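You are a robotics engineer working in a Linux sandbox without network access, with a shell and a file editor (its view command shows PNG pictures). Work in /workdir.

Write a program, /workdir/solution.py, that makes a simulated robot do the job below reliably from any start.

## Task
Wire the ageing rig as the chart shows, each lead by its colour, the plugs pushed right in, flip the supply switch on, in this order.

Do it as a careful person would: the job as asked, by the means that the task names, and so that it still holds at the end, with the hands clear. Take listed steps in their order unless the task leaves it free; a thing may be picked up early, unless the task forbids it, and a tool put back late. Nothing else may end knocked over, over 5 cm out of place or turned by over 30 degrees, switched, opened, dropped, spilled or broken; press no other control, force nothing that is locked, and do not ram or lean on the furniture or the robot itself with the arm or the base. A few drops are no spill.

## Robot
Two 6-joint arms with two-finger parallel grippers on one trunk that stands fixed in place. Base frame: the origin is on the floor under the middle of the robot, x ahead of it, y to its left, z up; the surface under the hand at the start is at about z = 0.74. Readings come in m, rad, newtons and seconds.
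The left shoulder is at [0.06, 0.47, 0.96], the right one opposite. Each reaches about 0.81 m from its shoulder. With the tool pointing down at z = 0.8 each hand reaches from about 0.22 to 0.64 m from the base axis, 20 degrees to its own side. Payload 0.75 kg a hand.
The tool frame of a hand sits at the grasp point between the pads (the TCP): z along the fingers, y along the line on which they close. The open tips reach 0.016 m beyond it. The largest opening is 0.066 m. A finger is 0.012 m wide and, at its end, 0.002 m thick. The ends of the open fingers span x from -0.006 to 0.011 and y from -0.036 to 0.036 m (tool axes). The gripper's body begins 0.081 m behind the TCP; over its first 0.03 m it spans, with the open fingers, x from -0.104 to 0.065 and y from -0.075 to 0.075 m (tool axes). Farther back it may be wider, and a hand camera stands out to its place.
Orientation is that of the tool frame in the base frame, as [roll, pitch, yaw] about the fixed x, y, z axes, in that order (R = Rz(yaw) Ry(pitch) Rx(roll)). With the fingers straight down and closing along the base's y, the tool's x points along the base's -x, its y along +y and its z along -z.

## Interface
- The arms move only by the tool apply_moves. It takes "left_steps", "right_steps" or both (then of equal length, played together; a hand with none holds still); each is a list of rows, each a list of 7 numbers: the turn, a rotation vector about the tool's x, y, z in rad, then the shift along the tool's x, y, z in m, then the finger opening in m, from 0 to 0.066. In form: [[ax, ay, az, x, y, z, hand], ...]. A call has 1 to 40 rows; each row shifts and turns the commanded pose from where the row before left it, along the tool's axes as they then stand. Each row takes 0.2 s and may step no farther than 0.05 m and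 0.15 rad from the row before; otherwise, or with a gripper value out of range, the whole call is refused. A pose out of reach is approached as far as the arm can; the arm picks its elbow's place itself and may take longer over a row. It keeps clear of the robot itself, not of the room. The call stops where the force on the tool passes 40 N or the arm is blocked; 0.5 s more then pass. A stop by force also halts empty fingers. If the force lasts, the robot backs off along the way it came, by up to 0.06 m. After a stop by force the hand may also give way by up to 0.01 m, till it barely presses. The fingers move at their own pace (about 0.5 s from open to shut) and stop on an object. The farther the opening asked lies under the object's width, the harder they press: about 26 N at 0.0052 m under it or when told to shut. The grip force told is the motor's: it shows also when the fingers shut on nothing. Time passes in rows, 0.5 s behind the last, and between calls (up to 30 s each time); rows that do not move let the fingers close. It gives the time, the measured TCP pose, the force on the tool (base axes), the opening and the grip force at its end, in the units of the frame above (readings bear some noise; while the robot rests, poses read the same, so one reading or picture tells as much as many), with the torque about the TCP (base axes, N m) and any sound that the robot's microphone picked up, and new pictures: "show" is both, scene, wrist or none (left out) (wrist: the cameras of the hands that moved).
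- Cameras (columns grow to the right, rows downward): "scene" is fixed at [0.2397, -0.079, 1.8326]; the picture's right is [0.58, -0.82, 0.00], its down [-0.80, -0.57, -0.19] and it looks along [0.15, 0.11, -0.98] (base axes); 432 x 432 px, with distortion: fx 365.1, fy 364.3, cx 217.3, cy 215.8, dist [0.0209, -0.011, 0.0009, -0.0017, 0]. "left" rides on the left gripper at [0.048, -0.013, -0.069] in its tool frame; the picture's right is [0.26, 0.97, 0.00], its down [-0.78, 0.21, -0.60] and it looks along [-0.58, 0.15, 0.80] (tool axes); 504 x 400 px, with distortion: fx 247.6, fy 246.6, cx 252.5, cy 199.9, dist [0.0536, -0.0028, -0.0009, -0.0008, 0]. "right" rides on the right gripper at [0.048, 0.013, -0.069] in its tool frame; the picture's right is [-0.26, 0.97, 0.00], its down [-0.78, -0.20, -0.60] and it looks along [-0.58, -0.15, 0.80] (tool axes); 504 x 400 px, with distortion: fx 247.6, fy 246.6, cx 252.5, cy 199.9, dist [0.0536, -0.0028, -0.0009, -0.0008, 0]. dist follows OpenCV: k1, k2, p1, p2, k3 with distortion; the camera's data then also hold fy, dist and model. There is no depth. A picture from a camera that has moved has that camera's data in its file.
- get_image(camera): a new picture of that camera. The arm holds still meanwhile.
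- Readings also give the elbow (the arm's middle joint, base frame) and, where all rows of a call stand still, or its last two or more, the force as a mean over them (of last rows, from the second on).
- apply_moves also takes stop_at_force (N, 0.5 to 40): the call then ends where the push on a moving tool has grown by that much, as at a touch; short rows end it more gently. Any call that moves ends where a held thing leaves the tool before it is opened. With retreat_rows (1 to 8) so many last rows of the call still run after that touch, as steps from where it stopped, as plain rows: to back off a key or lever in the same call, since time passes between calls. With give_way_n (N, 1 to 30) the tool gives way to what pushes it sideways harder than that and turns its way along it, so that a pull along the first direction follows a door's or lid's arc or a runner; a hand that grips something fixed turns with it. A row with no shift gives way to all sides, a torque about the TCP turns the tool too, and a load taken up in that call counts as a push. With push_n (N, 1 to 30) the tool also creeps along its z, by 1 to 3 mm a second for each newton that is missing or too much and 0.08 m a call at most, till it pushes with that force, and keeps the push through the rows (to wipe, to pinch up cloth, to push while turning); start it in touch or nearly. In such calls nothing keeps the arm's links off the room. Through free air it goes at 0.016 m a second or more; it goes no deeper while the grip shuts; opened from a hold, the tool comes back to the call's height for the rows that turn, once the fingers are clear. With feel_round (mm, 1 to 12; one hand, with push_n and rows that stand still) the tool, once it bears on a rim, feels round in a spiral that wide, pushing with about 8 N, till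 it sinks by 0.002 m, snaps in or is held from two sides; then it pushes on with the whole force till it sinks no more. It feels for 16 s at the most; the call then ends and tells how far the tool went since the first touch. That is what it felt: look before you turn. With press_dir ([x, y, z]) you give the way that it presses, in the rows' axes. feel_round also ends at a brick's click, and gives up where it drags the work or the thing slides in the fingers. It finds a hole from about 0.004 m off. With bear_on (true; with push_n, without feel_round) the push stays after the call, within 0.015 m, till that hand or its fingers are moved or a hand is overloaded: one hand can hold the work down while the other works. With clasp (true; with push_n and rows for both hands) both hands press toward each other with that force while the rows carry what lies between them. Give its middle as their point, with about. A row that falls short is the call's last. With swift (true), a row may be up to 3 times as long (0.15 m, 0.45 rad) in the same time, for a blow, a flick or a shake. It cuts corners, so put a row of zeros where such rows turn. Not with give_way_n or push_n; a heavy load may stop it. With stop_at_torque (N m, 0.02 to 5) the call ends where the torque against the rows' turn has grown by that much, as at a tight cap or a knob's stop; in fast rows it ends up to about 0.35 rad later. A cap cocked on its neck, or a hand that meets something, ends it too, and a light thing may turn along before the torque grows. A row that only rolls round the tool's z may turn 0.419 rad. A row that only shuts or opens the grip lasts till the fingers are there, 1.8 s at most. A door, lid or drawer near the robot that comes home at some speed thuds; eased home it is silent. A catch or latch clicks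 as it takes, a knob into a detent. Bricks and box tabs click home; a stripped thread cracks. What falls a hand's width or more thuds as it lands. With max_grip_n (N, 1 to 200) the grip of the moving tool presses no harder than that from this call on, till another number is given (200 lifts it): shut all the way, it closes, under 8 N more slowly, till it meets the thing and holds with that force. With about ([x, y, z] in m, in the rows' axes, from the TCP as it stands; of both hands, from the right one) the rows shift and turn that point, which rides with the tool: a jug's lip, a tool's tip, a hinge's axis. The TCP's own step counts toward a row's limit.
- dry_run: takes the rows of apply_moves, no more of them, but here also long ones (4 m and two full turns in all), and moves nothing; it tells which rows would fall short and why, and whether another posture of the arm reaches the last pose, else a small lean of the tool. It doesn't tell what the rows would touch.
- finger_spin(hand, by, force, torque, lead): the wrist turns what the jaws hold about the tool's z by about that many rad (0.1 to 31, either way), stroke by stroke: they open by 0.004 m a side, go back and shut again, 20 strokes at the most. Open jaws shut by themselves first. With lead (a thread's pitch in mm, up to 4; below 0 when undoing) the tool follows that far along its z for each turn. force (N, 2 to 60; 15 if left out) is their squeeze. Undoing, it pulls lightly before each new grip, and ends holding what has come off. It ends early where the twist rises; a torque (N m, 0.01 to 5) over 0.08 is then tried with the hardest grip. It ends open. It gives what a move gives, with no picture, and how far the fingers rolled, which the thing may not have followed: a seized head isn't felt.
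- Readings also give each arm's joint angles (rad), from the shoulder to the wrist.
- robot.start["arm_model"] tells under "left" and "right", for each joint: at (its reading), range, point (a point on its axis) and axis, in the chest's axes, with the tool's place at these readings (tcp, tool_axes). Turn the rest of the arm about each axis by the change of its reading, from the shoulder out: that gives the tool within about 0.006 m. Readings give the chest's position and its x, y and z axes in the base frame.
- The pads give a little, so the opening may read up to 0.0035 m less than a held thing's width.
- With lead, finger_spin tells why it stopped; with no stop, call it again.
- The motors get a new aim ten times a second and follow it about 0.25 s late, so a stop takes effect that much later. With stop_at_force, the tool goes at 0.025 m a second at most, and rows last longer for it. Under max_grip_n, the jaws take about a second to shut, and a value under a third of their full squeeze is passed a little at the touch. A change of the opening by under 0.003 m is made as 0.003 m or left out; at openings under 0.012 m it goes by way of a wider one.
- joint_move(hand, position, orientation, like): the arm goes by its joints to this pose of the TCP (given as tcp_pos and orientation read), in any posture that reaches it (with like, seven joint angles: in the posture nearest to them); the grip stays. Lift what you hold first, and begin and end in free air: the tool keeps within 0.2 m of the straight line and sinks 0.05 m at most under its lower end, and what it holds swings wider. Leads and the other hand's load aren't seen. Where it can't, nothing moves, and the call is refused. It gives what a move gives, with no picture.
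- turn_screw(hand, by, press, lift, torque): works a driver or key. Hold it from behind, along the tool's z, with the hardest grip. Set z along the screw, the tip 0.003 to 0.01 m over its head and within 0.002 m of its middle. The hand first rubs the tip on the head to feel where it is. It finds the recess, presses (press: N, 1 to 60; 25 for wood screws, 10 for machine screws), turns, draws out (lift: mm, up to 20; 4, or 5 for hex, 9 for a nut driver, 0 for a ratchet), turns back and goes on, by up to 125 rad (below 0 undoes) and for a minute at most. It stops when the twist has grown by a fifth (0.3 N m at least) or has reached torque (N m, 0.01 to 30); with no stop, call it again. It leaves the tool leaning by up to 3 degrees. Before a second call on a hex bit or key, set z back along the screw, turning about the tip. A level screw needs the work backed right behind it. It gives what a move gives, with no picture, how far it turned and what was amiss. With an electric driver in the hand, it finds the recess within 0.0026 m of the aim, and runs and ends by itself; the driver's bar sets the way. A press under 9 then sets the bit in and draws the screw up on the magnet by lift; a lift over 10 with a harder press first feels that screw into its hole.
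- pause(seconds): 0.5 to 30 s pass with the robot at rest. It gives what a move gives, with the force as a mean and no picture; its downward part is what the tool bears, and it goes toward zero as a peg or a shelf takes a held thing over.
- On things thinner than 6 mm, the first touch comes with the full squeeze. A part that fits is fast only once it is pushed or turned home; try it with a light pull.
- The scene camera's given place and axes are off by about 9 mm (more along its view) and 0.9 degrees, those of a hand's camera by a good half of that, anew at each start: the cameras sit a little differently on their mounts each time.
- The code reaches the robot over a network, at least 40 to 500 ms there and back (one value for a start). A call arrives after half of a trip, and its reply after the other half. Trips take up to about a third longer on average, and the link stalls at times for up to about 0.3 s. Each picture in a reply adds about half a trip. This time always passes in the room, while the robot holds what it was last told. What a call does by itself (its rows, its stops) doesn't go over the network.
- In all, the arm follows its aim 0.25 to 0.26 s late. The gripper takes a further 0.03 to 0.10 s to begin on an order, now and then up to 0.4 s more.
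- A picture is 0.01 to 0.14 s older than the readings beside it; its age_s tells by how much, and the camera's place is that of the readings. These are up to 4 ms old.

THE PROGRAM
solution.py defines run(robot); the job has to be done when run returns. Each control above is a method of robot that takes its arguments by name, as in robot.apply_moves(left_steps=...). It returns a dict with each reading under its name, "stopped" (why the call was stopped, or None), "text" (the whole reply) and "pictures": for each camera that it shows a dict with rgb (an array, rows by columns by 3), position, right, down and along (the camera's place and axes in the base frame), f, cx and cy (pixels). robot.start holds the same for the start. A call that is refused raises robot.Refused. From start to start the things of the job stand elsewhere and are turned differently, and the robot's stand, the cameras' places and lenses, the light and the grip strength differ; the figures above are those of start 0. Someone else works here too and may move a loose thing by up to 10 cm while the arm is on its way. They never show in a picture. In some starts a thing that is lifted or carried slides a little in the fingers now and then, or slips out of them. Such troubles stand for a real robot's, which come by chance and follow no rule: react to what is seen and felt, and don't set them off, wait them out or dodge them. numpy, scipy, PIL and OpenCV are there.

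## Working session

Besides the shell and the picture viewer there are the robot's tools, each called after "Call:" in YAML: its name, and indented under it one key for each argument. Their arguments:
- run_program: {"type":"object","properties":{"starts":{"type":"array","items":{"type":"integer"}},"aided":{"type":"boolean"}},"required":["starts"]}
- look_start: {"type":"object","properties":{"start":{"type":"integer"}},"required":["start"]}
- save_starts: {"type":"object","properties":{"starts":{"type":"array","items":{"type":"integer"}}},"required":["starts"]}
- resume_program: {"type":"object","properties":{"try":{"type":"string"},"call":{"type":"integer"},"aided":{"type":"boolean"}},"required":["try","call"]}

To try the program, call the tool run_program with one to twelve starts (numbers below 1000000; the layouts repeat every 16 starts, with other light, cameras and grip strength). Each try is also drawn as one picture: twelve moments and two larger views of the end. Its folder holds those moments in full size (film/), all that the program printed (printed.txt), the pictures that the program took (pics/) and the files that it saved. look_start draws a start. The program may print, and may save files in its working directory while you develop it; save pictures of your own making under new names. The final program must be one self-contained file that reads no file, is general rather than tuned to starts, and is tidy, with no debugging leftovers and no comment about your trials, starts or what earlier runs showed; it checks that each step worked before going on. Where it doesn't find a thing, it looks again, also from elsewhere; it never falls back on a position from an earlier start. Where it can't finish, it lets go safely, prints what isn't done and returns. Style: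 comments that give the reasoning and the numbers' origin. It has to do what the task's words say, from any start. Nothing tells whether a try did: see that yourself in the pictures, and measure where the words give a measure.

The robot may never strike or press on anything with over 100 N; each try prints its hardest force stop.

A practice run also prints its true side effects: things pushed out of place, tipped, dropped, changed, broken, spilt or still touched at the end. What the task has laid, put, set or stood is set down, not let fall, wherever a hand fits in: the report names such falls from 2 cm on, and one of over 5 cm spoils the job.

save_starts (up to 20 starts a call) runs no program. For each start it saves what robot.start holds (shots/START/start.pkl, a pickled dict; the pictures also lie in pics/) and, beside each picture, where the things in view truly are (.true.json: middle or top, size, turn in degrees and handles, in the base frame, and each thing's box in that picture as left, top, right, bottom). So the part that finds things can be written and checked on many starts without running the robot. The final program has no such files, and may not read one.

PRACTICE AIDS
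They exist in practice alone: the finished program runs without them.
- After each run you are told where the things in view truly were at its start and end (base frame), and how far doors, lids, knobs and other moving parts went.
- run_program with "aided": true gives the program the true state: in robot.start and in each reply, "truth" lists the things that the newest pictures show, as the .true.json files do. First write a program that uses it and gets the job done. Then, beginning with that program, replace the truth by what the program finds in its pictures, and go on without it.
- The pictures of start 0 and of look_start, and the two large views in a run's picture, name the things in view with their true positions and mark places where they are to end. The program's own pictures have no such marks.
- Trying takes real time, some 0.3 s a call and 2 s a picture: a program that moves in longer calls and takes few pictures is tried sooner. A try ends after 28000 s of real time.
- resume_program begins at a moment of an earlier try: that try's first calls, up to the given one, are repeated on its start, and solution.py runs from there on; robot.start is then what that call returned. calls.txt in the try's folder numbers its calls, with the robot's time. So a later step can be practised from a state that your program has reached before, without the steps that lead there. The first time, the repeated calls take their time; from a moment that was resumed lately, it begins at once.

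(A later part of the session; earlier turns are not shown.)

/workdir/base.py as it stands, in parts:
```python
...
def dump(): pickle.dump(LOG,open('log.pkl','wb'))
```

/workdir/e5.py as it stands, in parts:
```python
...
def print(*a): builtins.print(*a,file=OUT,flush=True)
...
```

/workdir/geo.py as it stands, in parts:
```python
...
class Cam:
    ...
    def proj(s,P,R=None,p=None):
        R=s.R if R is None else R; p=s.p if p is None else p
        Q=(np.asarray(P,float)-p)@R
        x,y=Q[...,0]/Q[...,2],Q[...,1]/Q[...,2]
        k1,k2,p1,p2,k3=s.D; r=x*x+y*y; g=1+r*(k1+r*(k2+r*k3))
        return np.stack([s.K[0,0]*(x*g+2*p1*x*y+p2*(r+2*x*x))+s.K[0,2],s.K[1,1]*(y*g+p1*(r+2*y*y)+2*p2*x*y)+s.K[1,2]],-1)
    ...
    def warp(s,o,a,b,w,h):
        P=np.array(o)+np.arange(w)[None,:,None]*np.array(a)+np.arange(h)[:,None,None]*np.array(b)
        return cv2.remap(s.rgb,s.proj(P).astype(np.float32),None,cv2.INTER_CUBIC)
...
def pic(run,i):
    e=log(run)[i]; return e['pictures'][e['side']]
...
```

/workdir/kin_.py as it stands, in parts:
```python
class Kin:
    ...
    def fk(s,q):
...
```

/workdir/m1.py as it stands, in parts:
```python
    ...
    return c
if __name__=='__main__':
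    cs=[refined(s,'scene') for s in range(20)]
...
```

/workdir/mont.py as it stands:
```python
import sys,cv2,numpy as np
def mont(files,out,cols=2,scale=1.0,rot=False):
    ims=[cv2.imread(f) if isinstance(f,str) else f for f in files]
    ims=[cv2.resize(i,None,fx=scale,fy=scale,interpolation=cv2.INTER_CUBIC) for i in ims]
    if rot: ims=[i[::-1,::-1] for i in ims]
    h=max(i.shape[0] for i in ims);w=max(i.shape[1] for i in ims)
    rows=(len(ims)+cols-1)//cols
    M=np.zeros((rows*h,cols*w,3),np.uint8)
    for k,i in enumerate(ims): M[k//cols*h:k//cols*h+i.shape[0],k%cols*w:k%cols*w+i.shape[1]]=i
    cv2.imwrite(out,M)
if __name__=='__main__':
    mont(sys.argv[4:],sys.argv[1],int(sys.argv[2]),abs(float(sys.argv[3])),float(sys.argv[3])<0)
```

View /workdir/v/a.png

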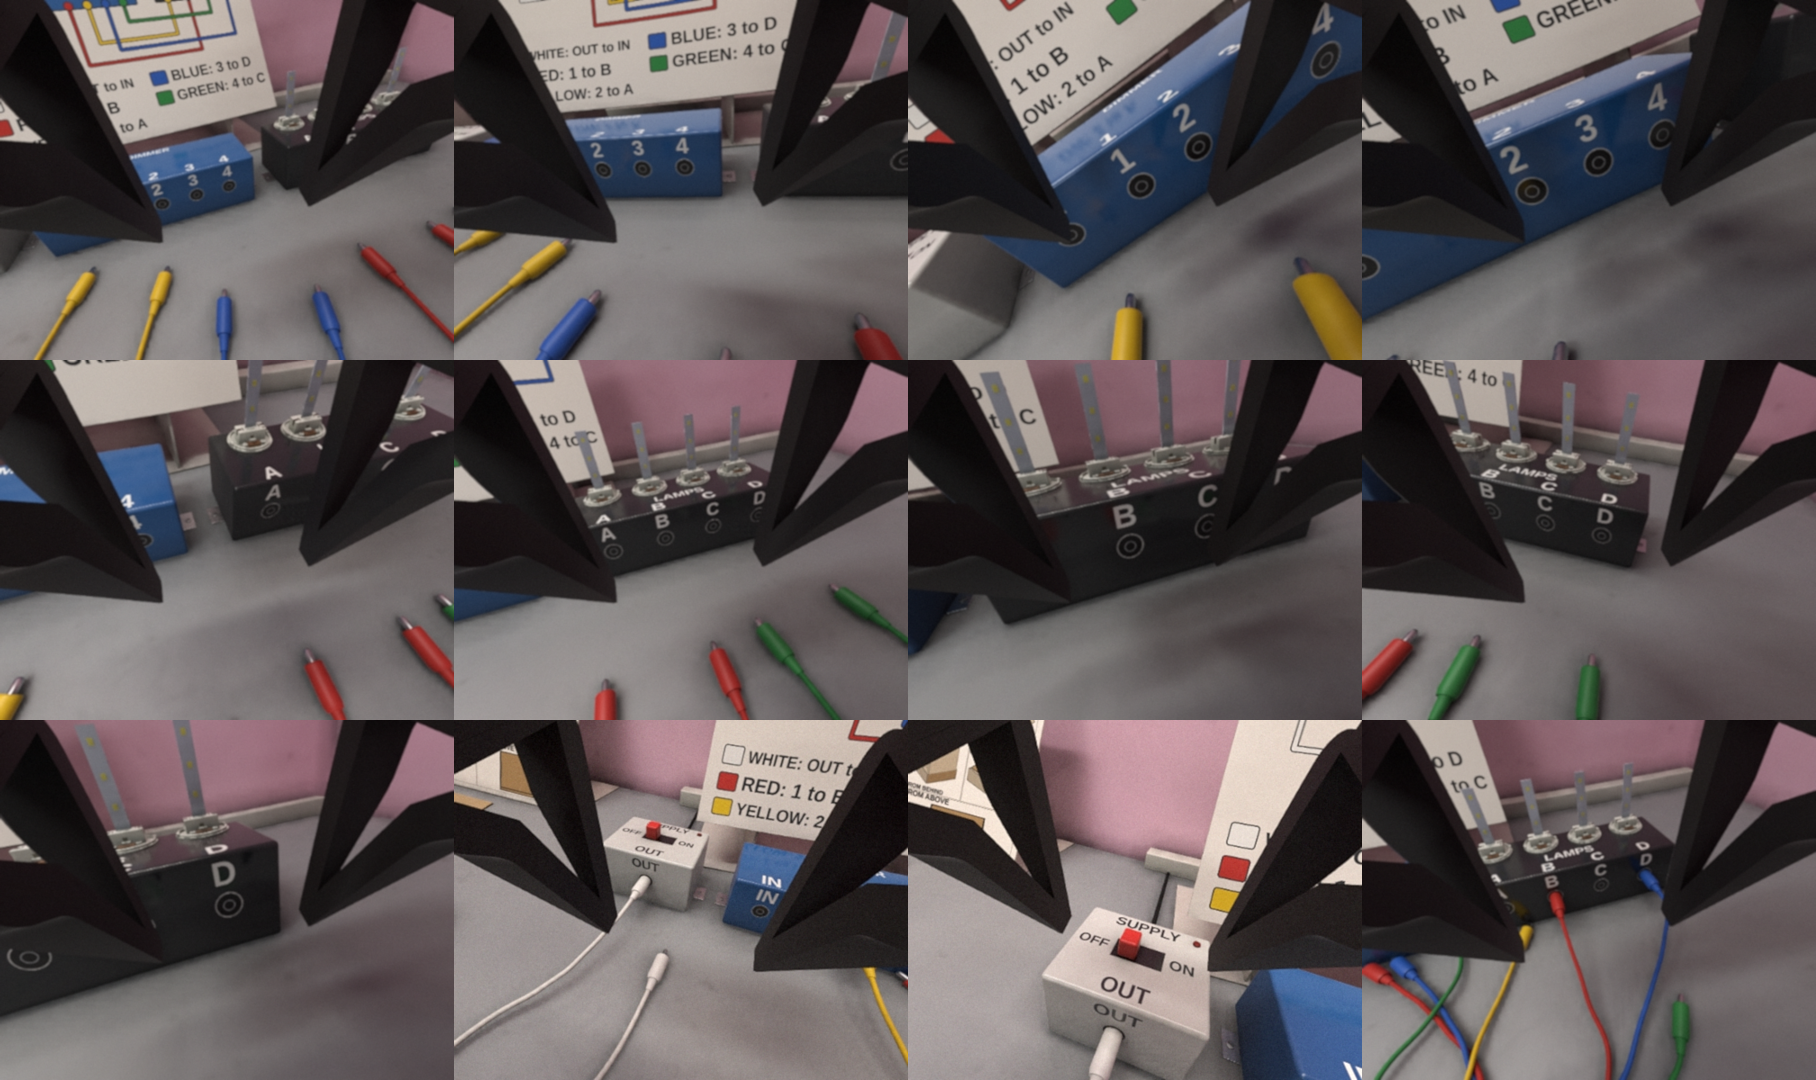

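View /workdir/v/b.png

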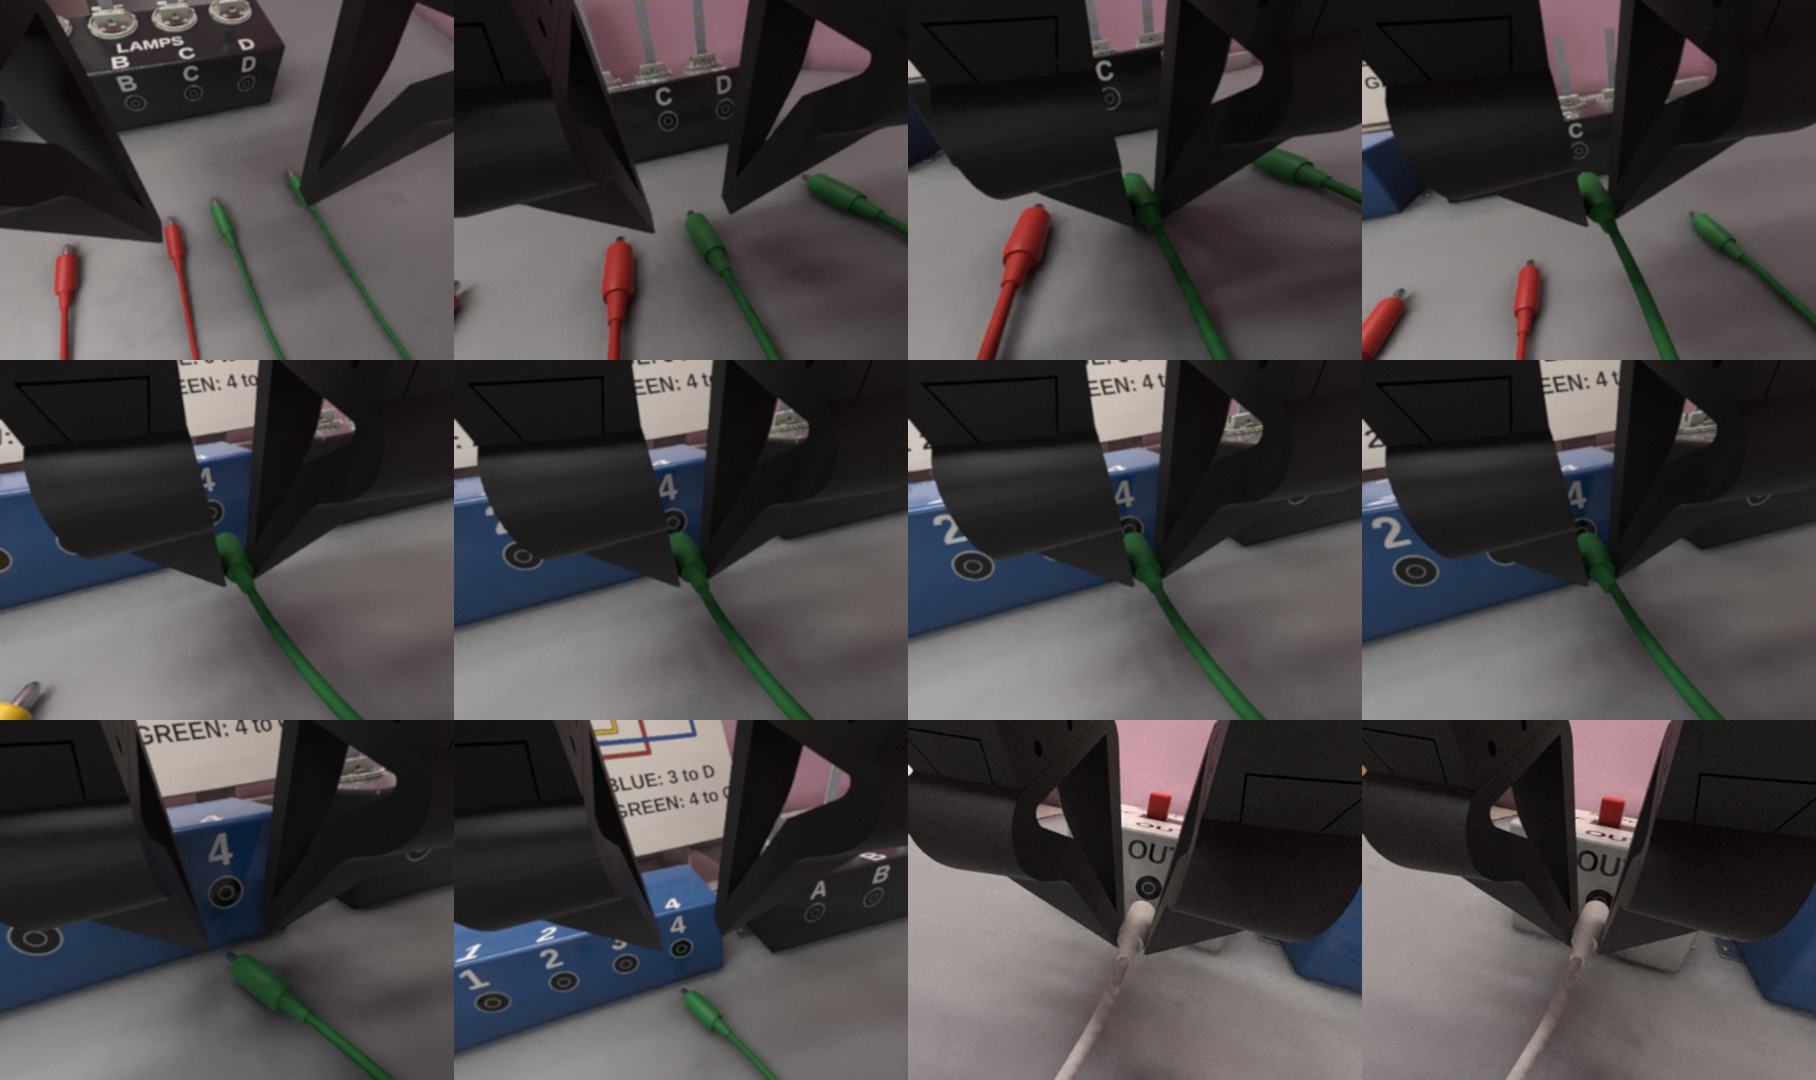

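```bash
cd /workdir && ls runs/006_start13 runs/006_start4 runs/006_start6 && cat > c1.py <<'E'
from geo import *
import sys
SY=dict(zip(['OUT','IN','1','2','3','4','A','B','C','D'],[.24,.105,.051,.009,-.033,-.075,-.191,-.247,-.303,-.359]))
RES=0.0005
def templ(scale,outside,blur):
    n=int(0.0115*scale/RES); g=np.arange(-n*4-16,n*4+17)/4*RES/scale*1000
    r=np.hypot(*np.meshgrid(g,g))
    T=((abs(r-3.8)<.4)*.7+(abs(r-8.9)<=.5)+(r>9.4)*outside).astype(np.float32)
    T=cv2.GaussianBlur(T,(0,0),blur/RES*4)[16:-16:4,16:-16:4]
    return T
def rings(c,x0=0.532):
    W,H=1600,260
    o=np.array([x0,0.36,0.776+0.065]);a=np.array([0,-RES,0]);b=np.array([0,0,-RES])
    P=o+np.arange(W)[None,:,None]*a+np.arange(H)[:,None,None]*b
    Q=(P-c.p)@c.R
    uv=c.proj(P); ok=(Q[...,2]>0.5*np.linalg.norm(Q,axis=2)); uv[~ok]=-10
    im=cv2.remap(c.rgb,uv.astype(np.float32),None,cv2.INTER_CUBIC)
    g=im[...,0].astype(np.float32)
    d=np.hypot(c.p[0]-x0,c.p[2]-.776)
    best=np.zeros((H,W),np.float32)
    for s in (.85,.92,1,1.08,1.17):
        for out in (0,1):
            T=templ(s,out,max(d/250*.8,0.0006));n=len(T)//2
            m=cv2.matchTemplate(g+np.random.rand(H,W).astype(np.float32)*3,T,cv2.TM_CCOEFF_NORMED)
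            best[n:-n,n:-n]=np.maximum(best[n:-n,n:-n],m-.2*out)
    pk=(best==cv2.dilate(best,np.ones((41,41))))&(best>.5)
    res=[]
    for j,i in zip(*np.nonzero(pk)):
        res.append((P[j,i],best[j,i])); cv2.putText(im,'%.2f'%best[j,i],(i-20,j+40),0,.6,(0,255,0),2); cv2.circle(im,(i,j),2,(255,0,0),-1)
    return res,im
if __name__=='__main__':
    run=sys.argv[1]
    ims=[rings(Cam(pic(run,i)))[1][...,::-1] for i in (2,3,4,5,6,8,9,12,13,14,15,18,19,20,22,67)]
    mont(ims,'v/a.png',2,.6)
E
python3 c1.py 006_start9
```

```text
runs/006_start13:
film
film.png
log.pkl
out.txt
pics
printed.txt
solution.py

runs/006_start4:
film
film.png
log.pkl
out.txt
pics
printed.txt
solution.py

runs/006_start6:
film
film.png
log.pkl
out.txt
pics
printed.txt
solution.py
```

View /workdir/v/a.png

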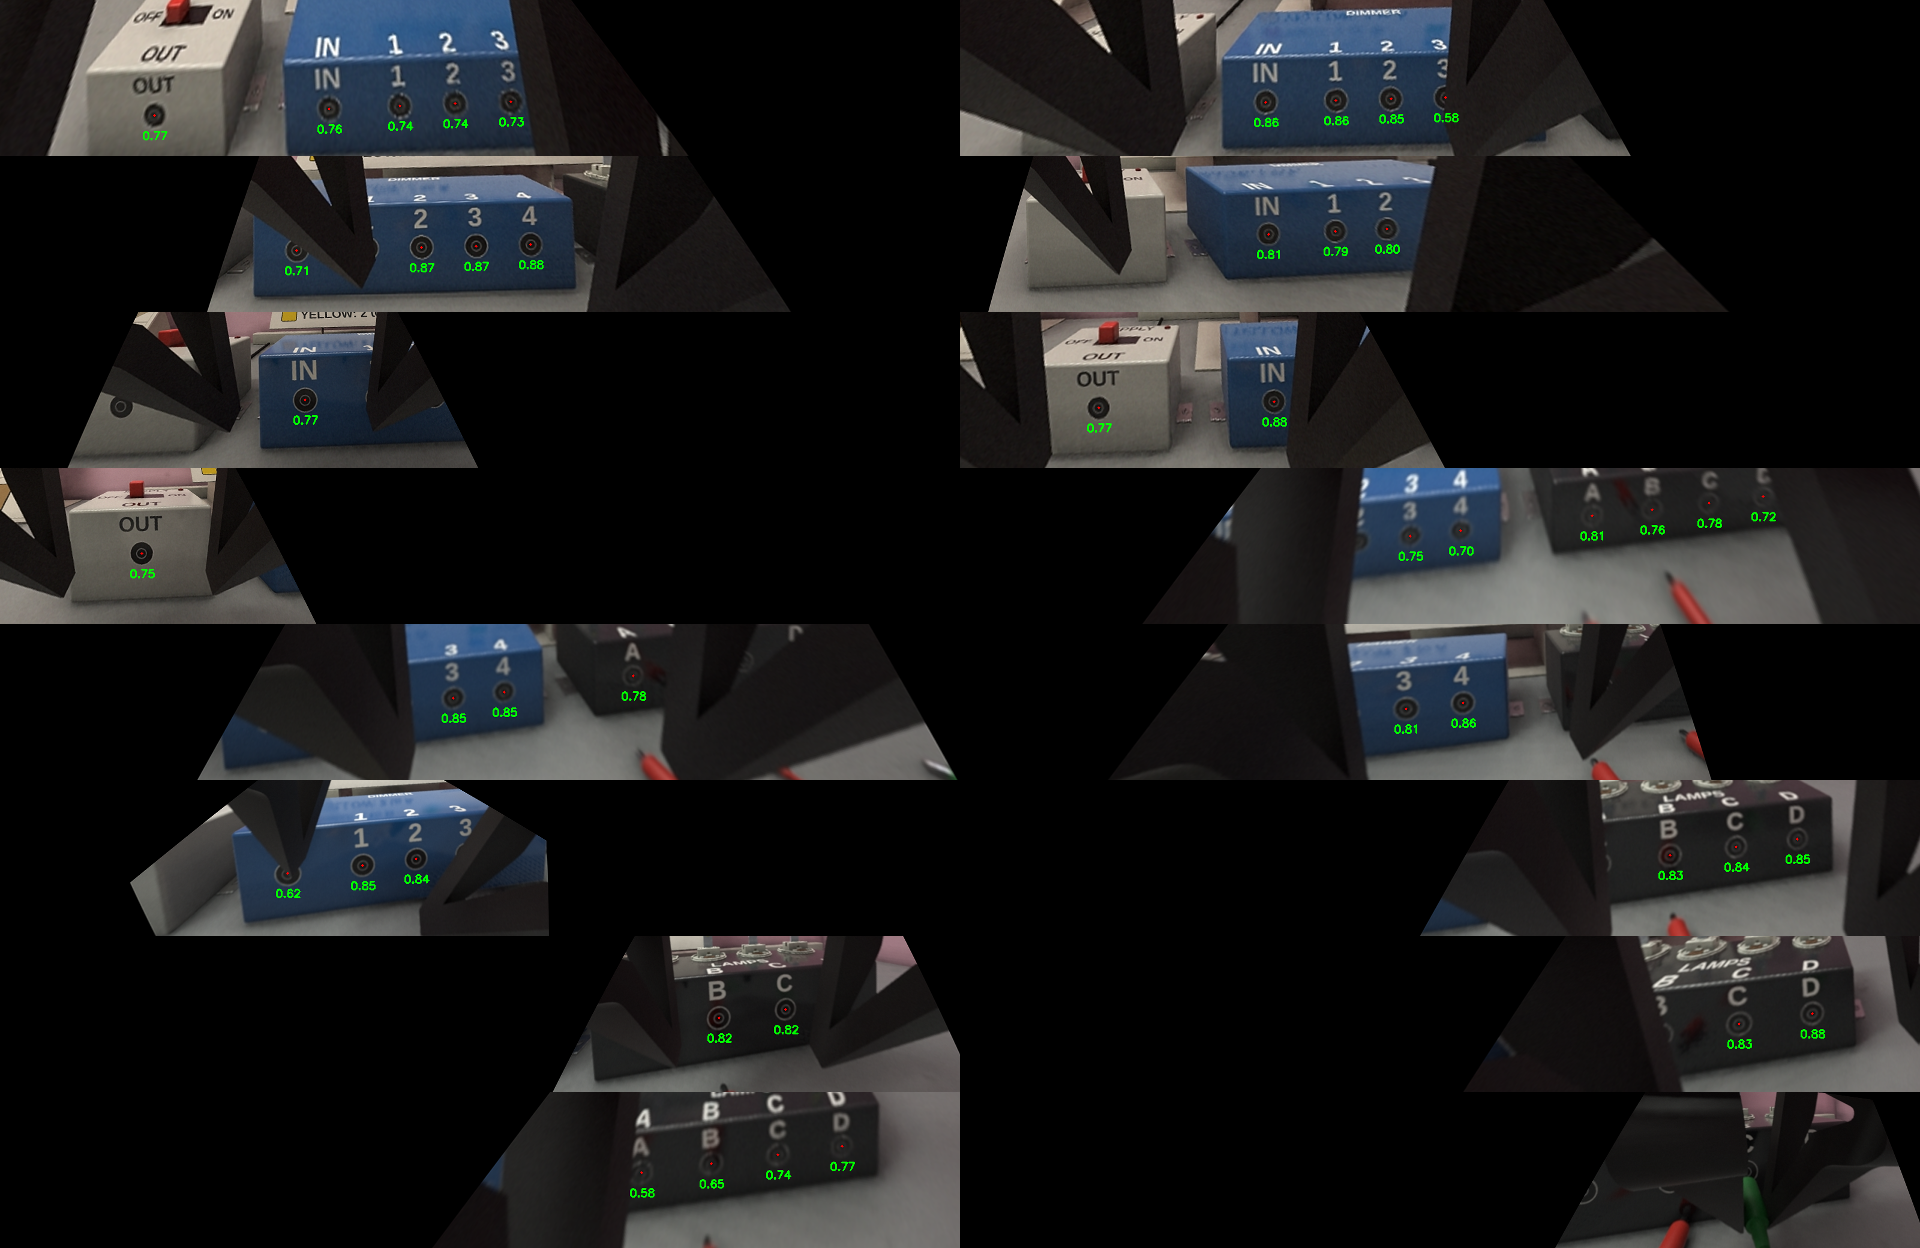

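```bash
cd /workdir && cat > c2.py <<'E'
from c1 import *
def local(c,S,name,win=0.012):
    n=int((win+0.012)/RES)
    o=np.array(S)+[0,n*RES,n*RES]
    Q=(np.array(S)-c.p)@c.R
    if Q[2]<.55*np.linalg.norm(Q): return
    uv=c.proj(np.array(S))
    if not(10<uv[0]<494 and 10<uv[1]<390): return
    g=c.warp(o,[0,-RES,0],[0,0,-RES],2*n+1,2*n+1)[...,0].astype(np.float32)+np.random.rand(2*n+1,2*n+1).astype(np.float32)*2
    T=templ(1,name=='OUT',max(np.linalg.norm(Q)/250*.8,0.0005));k=len(T)//2
    m=cv2.matchTemplate(g,T,cv2.TM_CCOEFF_NORMED)
    j,i=np.unravel_index(m.argmax(),m.shape)
    if min(i,j)<1 or max(i,j)>len(m)-2: return
    dx=.5*(m[j,i+1]-m[j,i-1])/(2*m[j,i]-m[j,i+1]-m[j,i-1]);dy=.5*(m[j+1,i]-m[j-1,i])/(2*m[j,i]-m[j+1,i]-m[j-1,i])
    sc=m[j,i]-.2*(name=='OUT')
    if sc<.7: return
    return c.proj(o-[0,(i+k+dx)*RES,(j+k+dy)*RES]),sc
class Model:
    def __init__(s,run,side,sig):
        st=pickle.load(open(f"shots/{run.split('start')[1]}/start.pkl",'rb'))
        s.K=Kin(st,side);s.side=side;s.run=run;s.sig=np.array(sig);s.x=np.zeros(len(sig));s.c={}
    def info(s,i):
        if i not in s.c:
            e=log(s.run)[i];c=Cam(e['pictures'][s.side])
            q=np.array(e[s.side+'_joint angles'])[s.K.idx]
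            J=s.K.fk(q)[2]
            p=np.array(e[s.side+'_tcp_pos']);R=Rot.from_euler('xyz',e[s.side+'_orientation']).as_matrix()
            tau=J.T@np.r_[e[s.side+'_ft_force'],e[s.side+'_ft_torque']]
            s.c[i]=(c,c.p.copy(),c.R.copy(),J,p,R,q,tau)
        return s.c[i]
    def cam(s,i,x=None):
        x=(s.x if x is None else x)*s.sig
        c,cp,cR,J,p,R,q,tau=s.info(i)
        t=J@(x[:6]+x[18:24]*np.tanh(tau/np.array([.5,.5,.5,.1,.1,.05]))+x[24:30]*J[2]+x[30:36]*(q-s.info(s.ref)[6]))
        E=Rot.from_rotvec(t[3:]+x[15:18]).as_matrix(); H=R@Rot.from_rotvec(x[9:12]).as_matrix()@R.T
        c.p=p+t[:3]+x[12:15]+E@H@(cp-p+R@x[6:9]);c.R=E@H@cR
        return c
    def res(s,obs,x=None):
        out=[]
        for i,o in obs.items():
            c=s.cam(i,x);S=np.array([[.532,SY[k],.776] for k in o]);d=((S-c.p)@c.R)[:,2]
            out.append((c.proj(S)-np.array(list(o.values())))*d[:,None]/247*1000)
        return np.vstack(out)
    def fit(s,obs):
        s.x=least_squares(lambda x:np.r_[s.res(obs,x).ravel()/.5,x],s.x,loss='soft_l1',f_scale=3,max_nfev=15).x
def sigs(j=.01,base=0,bl=0,gr=0,sc=0): return [j]*6+[.006]*3+[.06]*3+[base*.005]*3+[base*.03]*3+[bl]*6+[gr]*6+[sc]*6
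if __name__=='__main__':
  ALL={}
  for run in ('006_start1','006_start9','006_start11'):
    for side in ('left','right'):
        L=log(run);I=[i for i,e in enumerate(L) if e['side']==side and side in e.get('pictures',{}) and e[side+'_gripper_width']>.02 and e['tag']!='chart']
        M=Model(run,side,sigs());M.ref=I[3]
        near=[i for i in I if L[i]['tag']=='cal' and L[i]['cmd'][0][0]>.48]
        for use,win in ((near,.02),(I,.015),(I,.008)):
            obs={}
            for i in use:
                c=M.cam(i);o={k:r[0] for k in SY for r in [local(c,[.532,SY[k],.776],k,win)] if r}
                if o: obs[i]=o
            M.fit(obs);r=M.res(obs)
            print(run,side,len(obs),len(r),np.sqrt((r**2).mean(0)),abs(r).max())
        ALL[run,side]=obs
  pickle.dump(ALL,open('obs.pkl','wb'))
E
time python3 c2.py
```

```text
006_start1 left 1 1 [0.008  0.0124] 0.01239900577192817
006_start1 left 15 25 [1.8747 1.3681] 4.152418264493116
006_start1 left 17 30 [2.1027 1.15  ] 4.661130232279018
006_start1 right 4 5 [0.8301 0.3575] 1.430942290781021Traceback (most recent call last):
  File "/workdir/c2.py", line 59, in <module>
    M.fit(obs);r=M.res(obs)
    ~~~~~^^^^^
  File "/workdir/c2.py", line 45, in fit
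    s.x=least_squares(lambda x:np.r_[s.res(obs,x).ravel()/.5,x],s.x,loss='soft_l1',f_scale=3,max_nfev=15).x
        ~~~~~~~~~~~~~^^^^^^^^^^^^^^^^^^^^^^^^^^^^^^^^^^^^^^^^^^^^^^^^^^^^^^^^^^^^^^^^^^^^^^^^^^^^^^^^^^^^
    return func(*args, **kwargs)
    vector_fun = VectorFunction(
        fun_wrapped,
    ...<6 lines>...
        workers=workers
    )
    self._update_fun()
    ~~~~~~~~~~~~~~~~^^
    self.f = self.fun_wrapped(xp_copy(self.x))
             ~~~~~~~~~~~~~~~~^^^^^^^^^^^^^^^^^
    return np.atleast_1d(self.fun(x))
                         ~~~~~~~~^^^
    return self.f(x, *self.args, **self.kwargs)
           ~~~~~~^^^^^^^^^^^^^^^^^^^^^^^^^^^^^^
  File "/workdir/c2.py", line 45, in <lambda>
    s.x=least_squares(lambda x:np.r_[s.res(obs,x).ravel()/.5,x],s.x,loss='soft_l1',f_scale=3,max_nfev=15).x
                                     ~~~~~^^^^^^^
  File "/workdir/c2.py", line 43, in res
    return np.vstack(out)
           ~~~~~~~~~^^^^^
    return _nx.concatenate(arrs, 0, dtype=dtype, casting=casting)
           ~~~~~~~~~~~~~~~^^^^^^^^^^^^^^^^^^^^^^^^^^^^^^^^^^^^^^^
ValueError: need at least one array to concatenate

real	0m2.129s
user	0m2.079s
sys	0m0.243s
```

```bash
cd /workdir && cat > c3.py <<'E'
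from c2 import *
LAB={'OUT':(34,11.5),'IN':(18.5,15),'1':(10,15),'2':(10.5,15),'3':(11,15),'4':(11.5,15),'A':(14.5,15),'B':(13.5,15),'C':(14.5,15),'D':(13.5,15)}
def glyph(t,s,ang,blur):
    a=np.zeros((200,500),np.uint8);cv2.putText(a,t,(30,150),0,4,255,20)
    x,y,w,h=cv2.boundingRect(a);W,H=LAB[t]
    k=s/1000/RES
    M=np.eye(3);M[:2,2]=-x-w/2,-y-h/2
    c,sn=np.cos(ang),np.sin(ang)
    ow,oh=int((max(W,20)+6)*k),int(20*k)
    M=np.array([[c,-sn,ow/2],[sn,c,oh/2]])@np.diag([W*k/w,H*k/h,1])@M
    g=cv2.warpAffine(cv2.blur(a,(3,3)),M,(ow,oh)).astype(np.float32)
    return cv2.GaussianBlur(g,(0,0),blur/RES)*(-1 if t=='OUT' else 1)
def name(c,P):
    im=c.warp(P+[0,.028,.039],[0,-RES,0],[0,0,-RES],113,68)[...,0].astype(np.float32)
    d=np.linalg.norm(P-c.p);sc={}
    for t in LAB:
        b=0
        for s in (.88,1,1.13):
            for a in (-.12,0,.12):
                m=cv2.matchTemplate(im,glyph(t,s,a,max(d/250*.8,.0005)),cv2.TM_CCOEFF_NORMED)
                h=m.shape[1]//2
                b=max(b,m[:,max(h-9,0):h+10].max())
        sc[t]=b
    return sorted(sc.items(),key=lambda t:-t[1])[:2]
if __name__=='__main__':
  ALL={}
  for run in ('006_start1','006_start9','006_start11'):
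    for side in ('left','right'):
        L=log(run);I=[i for i,e in enumerate(L) if e['side']==side and side in e.get('pictures',{}) and e[side+'_gripper_width']>.02 and e['tag']!='chart']
        M=Model(run,side,sigs(base=1));M.ref=I[3]
        obs={}
        for i in I:
            if i>22: break
            c=Cam(pic(run,i));o={};s=''
            for P,q in rings(c)[0]:
                n=name(c,P); s+=' %s %.2f/%.2f(%.2f)'%(n[0][0],n[0][1],n[1][1],q)
                if q>.65 and n[0][1]>.6: o[n[0][0]]=c.proj(P)
            if run=='006_start9': print(i,s)
            if o: obs[i]=o
        M.fit(obs);r=M.res(obs)
        print(run,side,len(obs),len(r),np.sqrt((r**2).mean(0)),abs(r).max())
        for use,win in ((I,.008),(I,.008)):
            obs={}
            for i in use:
                c=M.cam(i);o={k:r[0] for k in SY for r in [local(c,[.532,SY[k],.776],k,win)] if r}
                if o: obs[i]=o
            M.fit(obs);r=M.res(obs)
            print(run,side,len(obs),len(r),np.sqrt((r**2).mean(0)),abs(r).max())
        ALL[run,side]=obs
  pickle.dump(ALL,open('obs.pkl','wb'))
E
time python3 c3.py
```

```text
006_start1 left 10 19 [11.7395  3.8035] 41.003187400128034
006_start1 left 15 21 [1.4435 1.1391] 3.233402991183881
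006_start1 left 17 26 [1.5729 1.0807] 4.334671712286251
006_start1 right 12 27 [8.4244 5.4011] 41.6149296479055
006_start1 right 37 73 [2.4741 1.2326] 8.17836989373502
006_start1 right 37 78 [2.3009 1.2235] 8.619271221161549
2  3 0.86/0.82(0.73) 2 0.95/0.79(0.74) 2 0.83/0.82(0.74) IN 0.90/0.53(0.76) OUT 0.83/0.48(0.77)
3  2 0.81/0.74(0.57) 2 0.94/0.75(0.85) 1 0.81/0.81(0.86) IN 0.93/0.56(0.86)
4  4 0.87/0.78(0.88) 3 0.86/0.79(0.87) 2 0.93/0.71(0.87) B 0.36/0.35(0.71)
5  2 0.93/0.75(0.80) 2 0.82/0.80(0.79) IN 0.92/0.52(0.81)
6  IN 0.92/0.49(0.77)
7  1 0.81/0.76(0.79) IN 0.91/0.49(0.81)
8  IN 0.91/0.50(0.88) OUT 0.82/0.35(0.77)
9  OUT 0.81/0.33(0.75)
10  OUT 0.81/0.35(0.77)
11  OUT 0.85/0.42(0.77)
006_start9 left 10 20 [12.0586  1.1877] 43.82709725684487
006_start9 left 18 34 [0.3159 0.3048] 0.7455558481653515
006_start9 left 18 35 [0.3158 0.3175] 0.7741161349922812
0  D 0.98/0.90(0.76) C 0.97/0.88(0.79) 1 0.50/0.46(0.53)
12  2 0.87/0.86(0.72) C 0.96/0.88(0.77) B 0.97/0.88(0.76) A 0.97/0.92(0.81) 4 0.95/0.89(0.70) 3 0.94/0.90(0.75)
13  A 0.97/0.87(0.78) 4 0.95/0.87(0.85) 3 0.92/0.86(0.85)
14  4 0.91/0.84(0.86) 3 0.89/0.81(0.81)
15  2 0.95/0.75(0.84) 2 0.80/0.80(0.85) 4 0.28/0.27(0.62)
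16  A 0.85/0.70(0.68) 4 0.91/0.79(0.83) 3 0.88/0.79(0.86) A 0.40/0.37(0.64)
17  D 0.89/0.84(0.56) B 0.96/0.85(0.72) A 0.95/0.82(0.81)
18  D 0.97/0.89(0.86) C 0.96/0.86(0.84) B 0.98/0.88(0.83)
19  C 0.93/0.83(0.82) B 0.96/0.83(0.82)
20  D 0.98/0.87(0.88) C 0.94/0.82(0.83)
21  D 0.95/0.86(0.88)
22  D 0.97/0.91(0.77) C 0.95/0.88(0.75) B 0.98/0.89(0.65) A 0.95/0.89(0.57)
006_start9 right 12 29 [58.8344 14.4726] 315.3368610272269
006_start9 right 30 68 [0.3961 0.2399] 1.2523497604991696
006_start9 right 33 76 [0.3983 0.2472] 1.1353504215814811
006_start11 left 10 18 [13.705  2.022] 43.033458643464044
006_start11 left 17 32 [1.6992 1.0674] 3.692432897893068
006_start11 left 17 33 [1.6618 1.0647] 3.705866017716631
006_start11 right 12 33 [22.7456  1.7833] 130.06579088918087
006_start11 right 31 74 [1.925  1.2599] 5.433191607506218
006_start11 right 36 82 [1.8454 1.213 ] 5.70889683086706
real	0m28.208s
user	0m27.708s
sys	0m0.794s
```

```bash
cd /workdir && cat > c4.py <<'E'
from c2 import *
ALL=pickle.load(open('obs.pkl','rb'))
for (run,side),obs in ALL.items():
    print(run,side,sum(map(len,obs.values())))
    for nm,sg in (('hand',sigs(j=0)),('hand+base',sigs(j=0,base=1)),('joint',sigs(j=.04)),('j+base',sigs(j=.04,base=1)),('j+bl',sigs(j=.04,bl=.005)),('j+gr',sigs(j=.04,gr=.05)),('j+sc',sigs(j=.04,sc=.02))):
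        M=Model(run,side,sg);M.ref=list(obs)[3]
        M.fit(obs);M.fit(obs);r=M.res(obs);x=M.x*M.sig
        print('  ',nm,np.sqrt((r**2).mean(0)).round(2),abs(r).max().round(1),np.degrees(x[:6]).round(1),(x[6:9]*1000).round(1),np.degrees(x[9:12]).round(1),np.degrees(x[18:][M.sig[18:]>0]).round(2))
E
time python3 c4.py
```

```text
006_start1 left 26
   hand [2.17 2.71] 5.6 [0. 0. 0. 0. 0. 0.] [-0.4 -0.5 -7.1] [ 2.4 -1.3 -2.7] []
   hand+base [1.68 1.47] 3.5 [0. 0. 0. 0. 0. 0.] [10.  -1.6 -6. ] [ 0.1 -4.3 -3.3] []
   joint [2.09 1.22] 4.8 [-0.3  0.  -0.4  1.  -0.6 -0.3] [ 3.6  1.1 -7.5] [ 1.  -0.9 -2.3] []
   j+base [1.57 1.08] 4.6 [-0.4  1.  -2.  -0.3  0.   0.6] [  9.4  -7.6 -10.6] [-1.4 -3.6 -1.8] []
   j+bl [1.82 0.85] 3.5 [-0.3 -0.2  0.   0.8 -1.  -0.8] [ 1.6 -0.2 -6.8] [ 0.3 -0.4 -2.6] [ 0.03 -0.11 -0.02  0.11  0.34  0.32]
   j+gr [1.62 0.96] 3.9 [-0.4  0.4 -2.4  0.9  0.4 -0.2] [ 4.2  2.2 -3.1] [ 2.1 -1.7 -1.7] [  0.     1.29  -5.81 -10.91   7.5   -0.  ]
   j+sc [1.44 0.7 ] 3.9 [-0.3 -1.1 -0.3  0.5 -0.1 -0.4] [4.6 1.7 1.7] [ 1.3 -0.9 -1.7] [-0.58 -0.91 -1.31 -2.87 -0.9   0.02]
006_start1 right 78
   hand [2.42 2.48] 10.2 [0. 0. 0. 0. 0. 0.] [ 1.2  5.7 -4.2] [-1.1 -2.1  2.3] []
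   hand+base [2.45 1.67] 9.5 [0. 0. 0. 0. 0. 0.] [  0.1   2.9 -12.8] [-0.7  0.   2.9] []
   joint [2.39 1.2 ] 8.9 [-0.3  0.4  0.3  0.2 -1.4  1. ] [-0.3  5.6 -9.4] [ 0.1 -0.7  1.2] []
   j+base [2.3  1.22] 8.6 [ 0.4 -0.1  0.7  0.3 -1.3  0.6] [ 0.6  7.  -9.2] [ 0.2 -1.   1.7] []
   j+bl [2.3  1.15] 8.5 [-0.2  0.3  0.4  0.3 -1.5  0.8] [-0.8  5.5 -9. ] [ 0.1 -0.6  1.3] [ 0.02 -0.02 -0.06  0.01  0.18 -0.24]
   j+gr [2.37 1.19] 8.7 [-0.2  0.6 -0.   0.2 -1.3  0.6] [-0.5  5.2 -8.4] [-0.1 -0.9  1.5] [ 0.    0.37 -0.83 -2.62  1.1  -0.  ]
   j+sc [2.33 1.11] 8.4 [-0.1 -0.4  0.8  0.1 -1.1  0.3] [-0.3  4.8 -4.8] [-0.1 -0.8  1.7] [-0.04 -0.53 -0.55 -1.16 -0.55  0.06]
006_start9 left 35
   hand [4.93 4.9 ] 15.6 [0. 0. 0. 0. 0. 0.] [-8.7 -7.5  8.9] [-4.5 -2.9 -3.2] []
   hand+base [1.37 1.77] 6.3 [0. 0. 0. 0. 0. 0.] [-15.    3.5   7.8] [ 1.5  2.4 -4.6] []
   joint [0.69 0.53] 2.2 [ 0.5  0.6 -0.7 -3.3  0.3 -0. ] [-4.9 -0.1  4.5] [-0.7  0.1 -2.2] []
   j+base [0.31 0.32] 0.8 [ 0.9  0.2  0.2 -3.2  0.3  0.3] [-5.1  3.4  4.9] [-0.4  0.3 -2.4] []
   j+bl [0.58 0.53] 2.1 [ 0.5  0.6 -0.8 -3.3  0.4 -0.1] [-4.6 -0.2  5.5] [-0.8 -0.1 -2.2] [ 0.05 -0.03 -0.01  0.07  0.02  0.15]
   j+gr [0.61 0.44] 2.4 [ 0.5  1.5 -1.1 -3.3  0.9  0.6] [-5.   1.2  3. ] [-0.4 -0.1 -1.4] [-0.    0.81  0.8  -3.    0.45  0.  ]
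   j+sc [0.44 0.25] 1.4 [ 0.8  0.6 -1.  -3.4  0.6  0.6] [-5.7  3.6  5.9] [-0.4  0.6 -1.7] [-0.64  0.34  0.28 -0.9  -0.04 -0.34]
006_start9 right 76
   hand [4.9  3.14] 19.5 [0. 0. 0. 0. 0. 0.] [-7.3 -5.2  1. ] [-1.7  2.4  4.9] []
   hand+base [2.12 1.09] 5.4 [0. 0. 0. 0. 0. 0.] [ 0.5 10.2  3. ] [3.5 0.5 2.6] []
   joint [0.7  0.41] 2.8 [-1.2 -0.  -0.3  2.7  0.7  3.8] [-4.4  4.6  2.1] [0.3 0.4 0.8] []
   j+base [0.39 0.25] 1.1 [-0.9 -0.5 -0.1  2.8  1.   1.3] [-4.1  3.9  1.3] [0.1 0.2 3.6] []
   j+bl [0.67 0.39] 2.5 [-1.2  0.  -0.4  2.7  0.7  3.9] [-4.5  4.4  1.9] [0.3 0.5 0.7] [-0.01 -0.01 -0.02  0.07  0.02 -0.  ]
   j+gr [0.6  0.34] 2.5 [-1.2  0.3 -0.9  2.7  0.8  1.2] [-4.6  3.8  3.4] [0.1 0.3 3.4] [-0.    0.76 -1.71 -2.64 -0.33  0.  ]
   j+sc [0.57 0.33] 2.4 [-1.1  0.2 -0.7  2.7  0.9  1. ] [-4.6  2.9  1.9] [0.2 0.5 3.7] [-0.18 -0.03  0.16 -0.26 -0.03  0.07]
006_start11 left 33
   hand [6.63 4.65] 15.2 [0. 0. 0. 0. 0. 0.] [ 0.2 -9.9 -6.7] [-4.5 -3.4  0.8] []
   hand+base [3.03 1.59] 6.4 [0. 0. 0. 0. 0. 0.] [-7.6 -2.1 -6.2] [ 1.5  1.4 -3.1] []
   joint [2.16 1.02] 5.8 [ 0.9  0.8 -0.5 -3.9  0.6  0.7] [  1.3  -4.1 -12.8] [-0.3 -0.8  0.5] []
   j+base [1.61 1.1 ] 3.6 [ 1.9  0.9  1.5 -4.4 -0.1  0.9] [  2.7  -5.5 -11.4] [-1.2 -0.6  0.5] []
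   j+bl [1.68 0.89] 4.0 [ 0.7  0.8 -0.5 -4.1  0.7  0.2] [  2.   -6.4 -10.3] [-0.6 -1.1 -0.2] [ 0.12 -0.14 -0.08 -0.15  0.24  0.08]
   j+gr [2.13 0.82] 5.5 [ 0.8 -1.1 -0.6 -3.9  0.2 -0.4] [ 1.8 -5.2 -4.2] [-0.7 -0.7 -0.3] [ 0.   -0.82 -4.   -7.02 -1.19  0.  ]
   j+sc [1.66 0.76] 4.9 [ 1.2 -0.5 -0.2 -4.3  0.6  0. ] [ 2.5 -2.1 -4. ] [-0.7  0.3  0. ] [-1.37 -0.36 -1.   -2.2  -1.29 -0.11]
006_start11 right 82
   hand [2.21 1.38] 5.1 [0. 0. 0. 0. 0. 0.] [3.3 6.4 4.9] [ 0.3 -0.8 -4.7] []
   hand+base [2.11 1.11] 5.2 [0. 0. 0. 0. 0. 0.] [6.7 6.6 3.1] [ 0.4 -1.9 -4.7] []
   joint [2.22 1.08] 5.6 [-0.3  0.5 -0.2  0.2 -0.2 -1. ] [2.3 8.1 1.6] [ 0.8 -0.3 -3.7] []
   j+base [1.84 1.22] 5.7 [-0.  -0.1  0.2  1.   0.3  0.2] [3.7 4.7 3.2] [-0.7 -0.7 -3.8] []
   j+bl [1.91 1.03] 4.8 [-0.5  0.5 -0.1  0.5 -0.2 -1.5] [1.9 9.8 0.4] [ 1.1 -0.1 -3.3] [ 0.07 -0.03 -0.01  0.27  0.21 -0.1 ]
   j+gr [2.25 1.06] 5.6 [-0.2  0.7 -0.4  0.2 -0.2 -0.8] [2.  7.7 1.5] [ 0.8 -0.3 -3.8] [-0.    0.4  -0.4  -0.26 -0.31 -0.01]
   j+sc [2.13 1.04] 5.8 [-0.1  0.5 -0.5  0.1 -0.4 -2.2] [3.2 5.2 2.3] [ 1.   0.1 -2.5] [-0.37 -0.1   0.04  0.07 -0.09  0.57]
real	0m34.019s
user	0m33.571s
sys	0m0.216s
```

```bash
cd /workdir && cat > c5.py <<'E'
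from c2 import *
ALL=pickle.load(open('obs.pkl','rb'))
for run in ('006_start1','006_start9','006_start11'):
    for i in (2,3,12,13,58):
        try: d=pic(run,i);print(run,i,{k:v for k,v in d.items() if k in('f','fy','cx','cy','dist','model')},d['rgb'].shape)
        except Exception as e: pass
run,side='006_start1','right';obs=ALL[run,side]
M=Model(run,side,sigs(j=.04,base=1));M.ref=list(obs)[3];M.fit(obs)
for i,o in list(obs.items())[:20]: print(i,log(run)[i]['tag'],list(o),M.res({i:o}).round(1).tolist())
E
time python3 c5.py
```

```text
006_start1 2 {'f': 247.6, 'cx': 252.5, 'cy': 199.9, 'fy': 246.6, 'dist': array([ 0.0536, -0.0028, -0.0009, -0.0008,  0.    ]), 'model': 'radial'} (400, 504, 3)
006_start1 3 {'f': 247.6, 'cx': 252.5, 'cy': 199.9, 'fy': 246.6, 'dist': array([ 0.0536, -0.0028, -0.0009, -0.0008,  0.    ]), 'model': 'radial'} (400, 504, 3)
006_start1 12 {'f': 247.6, 'cx': 252.5, 'cy': 199.9, 'fy': 246.6, 'dist': array([ 0.0536, -0.0028, -0.0009, -0.0008,  0.    ]), 'model': 'radial'} (400, 504, 3)
006_start1 13 {'f': 247.6, 'cx': 252.5, 'cy': 199.9, 'fy': 246.6, 'dist': array([ 0.0536, -0.0028, -0.0009, -0.0008,  0.    ]), 'model': 'radial'} (400, 504, 3)
006_start1 58 {'f': 247.6, 'cx': 252.5, 'cy': 199.9, 'fy': 246.6, 'dist': array([ 0.0536, -0.0028, -0.0009, -0.0008,  0.    ]), 'model': 'radial'} (400, 504, 3)
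006_start9 2 {'f': 247.6, 'cx': 252.5, 'cy': 199.9, 'fy': 246.6, 'dist': array([ 0.0536, -0.0028, -0.0009, -0.0008,  0.    ]), 'model': 'radial'} (400, 504, 3)
006_start9 3 {'f': 247.6, 'cx': 252.5, 'cy': 199.9, 'fy': 246.6, 'dist': array([ 0.0536, -0.0028, -0.0009, -0.0008,  0.    ]), 'model': 'radial'} (400, 504, 3)
006_start9 12 {'f': 247.6, 'cx': 252.5, 'cy': 199.9, 'fy': 246.6, 'dist': array([ 0.0536, -0.0028, -0.0009, -0.0008,  0.    ]), 'model': 'radial'} (400, 504, 3)
006_start9 13 {'f': 247.6, 'cx': 252.5, 'cy': 199.9, 'fy': 246.6, 'dist': array([ 0.0536, -0.0028, -0.0009, -0.0008,  0.    ]), 'model': 'radial'} (400, 504, 3)
006_start11 2 {'f': 247.6, 'cx': 252.5, 'cy': 199.9, 'fy': 246.6, 'dist': array([ 0.0536, -0.0028, -0.0009, -0.0008,  0.    ]), 'model': 'radial'} (400, 504, 3)
006_start11 3 {'f': 247.6, 'cx': 252.5, 'cy': 199.9, 'fy': 246.6, 'dist': array([ 0.0536, -0.0028, -0.0009, -0.0008,  0.    ]), 'model': 'radial'} (400, 504, 3)
006_start11 12 {'f': 247.6, 'cx': 252.5, 'cy': 199.9, 'fy': 246.6, 'dist': array([ 0.0536, -0.0028, -0.0009, -0.0008,  0.    ]), 'model': 'radial'} (400, 504, 3)
006_start11 13 {'f': 247.6, 'cx': 252.5, 'cy': 199.9, 'fy': 246.6, 'dist': array([ 0.0536, -0.0028, -0.0009, -0.0008,  0.    ]), 'model': 'radial'} (400, 504, 3)
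006_start11 58 {'f': 247.6, 'cx': 252.5, 'cy': 199.9, 'fy': 246.6, 'dist': array([ 0.0536, -0.0028, -0.0009, -0.0008,  0.    ]), 'model': 'radial'} (400, 504, 3)
0 table ['C', 'D'] [[3.6, -1.5], [3.1, -0.9]]
13 cal ['2', '3', '4'] [[-0.6, -1.2], [-1.0, -1.3], [-1.5, -1.0]]
14 cal ['2', '3', '4'] [[1.9, -0.5], [2.4, 0.1], [2.6, 0.7]]
15 cal ['1', '2', '4'] [[-2.8, 0.7], [-2.6, 1.6], [-2.6, 3.6]]
16 cal ['2', '3'] [[8.6, -2.2], [8.1, -2.6]]
17 cal ['A'] [[-0.5, -0.2]]
18 cal ['A', 'B', 'C'] [[4.7, -0.7], [5.1, -0.9], [4.9, -0.9]]
19 cal ['B'] [[-0.2, 0.6]]
20 cal ['C', 'D'] [[-1.2, 0.4], [-1.1, 1.0]]
21 cal ['D'] [[0.1, -0.2]]
22 table ['B', 'C', 'D'] [[-3.0, 0.4], [-2.7, 0.5], [-2.6, 0.5]]
58 look green ['B', 'C', 'D'] [[-0.8, -3.4], [-1.1, -2.8], [-1.7, -2.4]]
59 pre green ['C', 'D'] [[-1.3, 0.9], [-1.3, 0.7]]
75 open green 4 ['2', '4'] [[-0.2, 0.3], [0.2, 0.8]]
76 back green 4 ['1', '2', '3', '4', 'A', 'B'] [[-1.9, 0.5], [-0.6, 0.3], [0.4, 0.1], [1.1, -0.0], [2.6, 0.0], [3.1, 0.2]]
77 look green ['C', 'D'] [[2.6, -2.4], [2.3, -1.8]]
94 open green C ['B'] [[0.1, -0.2]]
95 back green C ['A', 'B', 'D'] [[-0.9, -0.9], [0.0, -0.5], [1.3, 0.3]]
96 look red ['A', 'B', 'D'] [[-0.5, 0.9], [-0.5, 1.3], [-1.1, 2.1]]
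97 pre red ['B'] [[-1.9, 0.7]]
real	0m1.579s
user	0m1.509s
sys	0m0.236s
```

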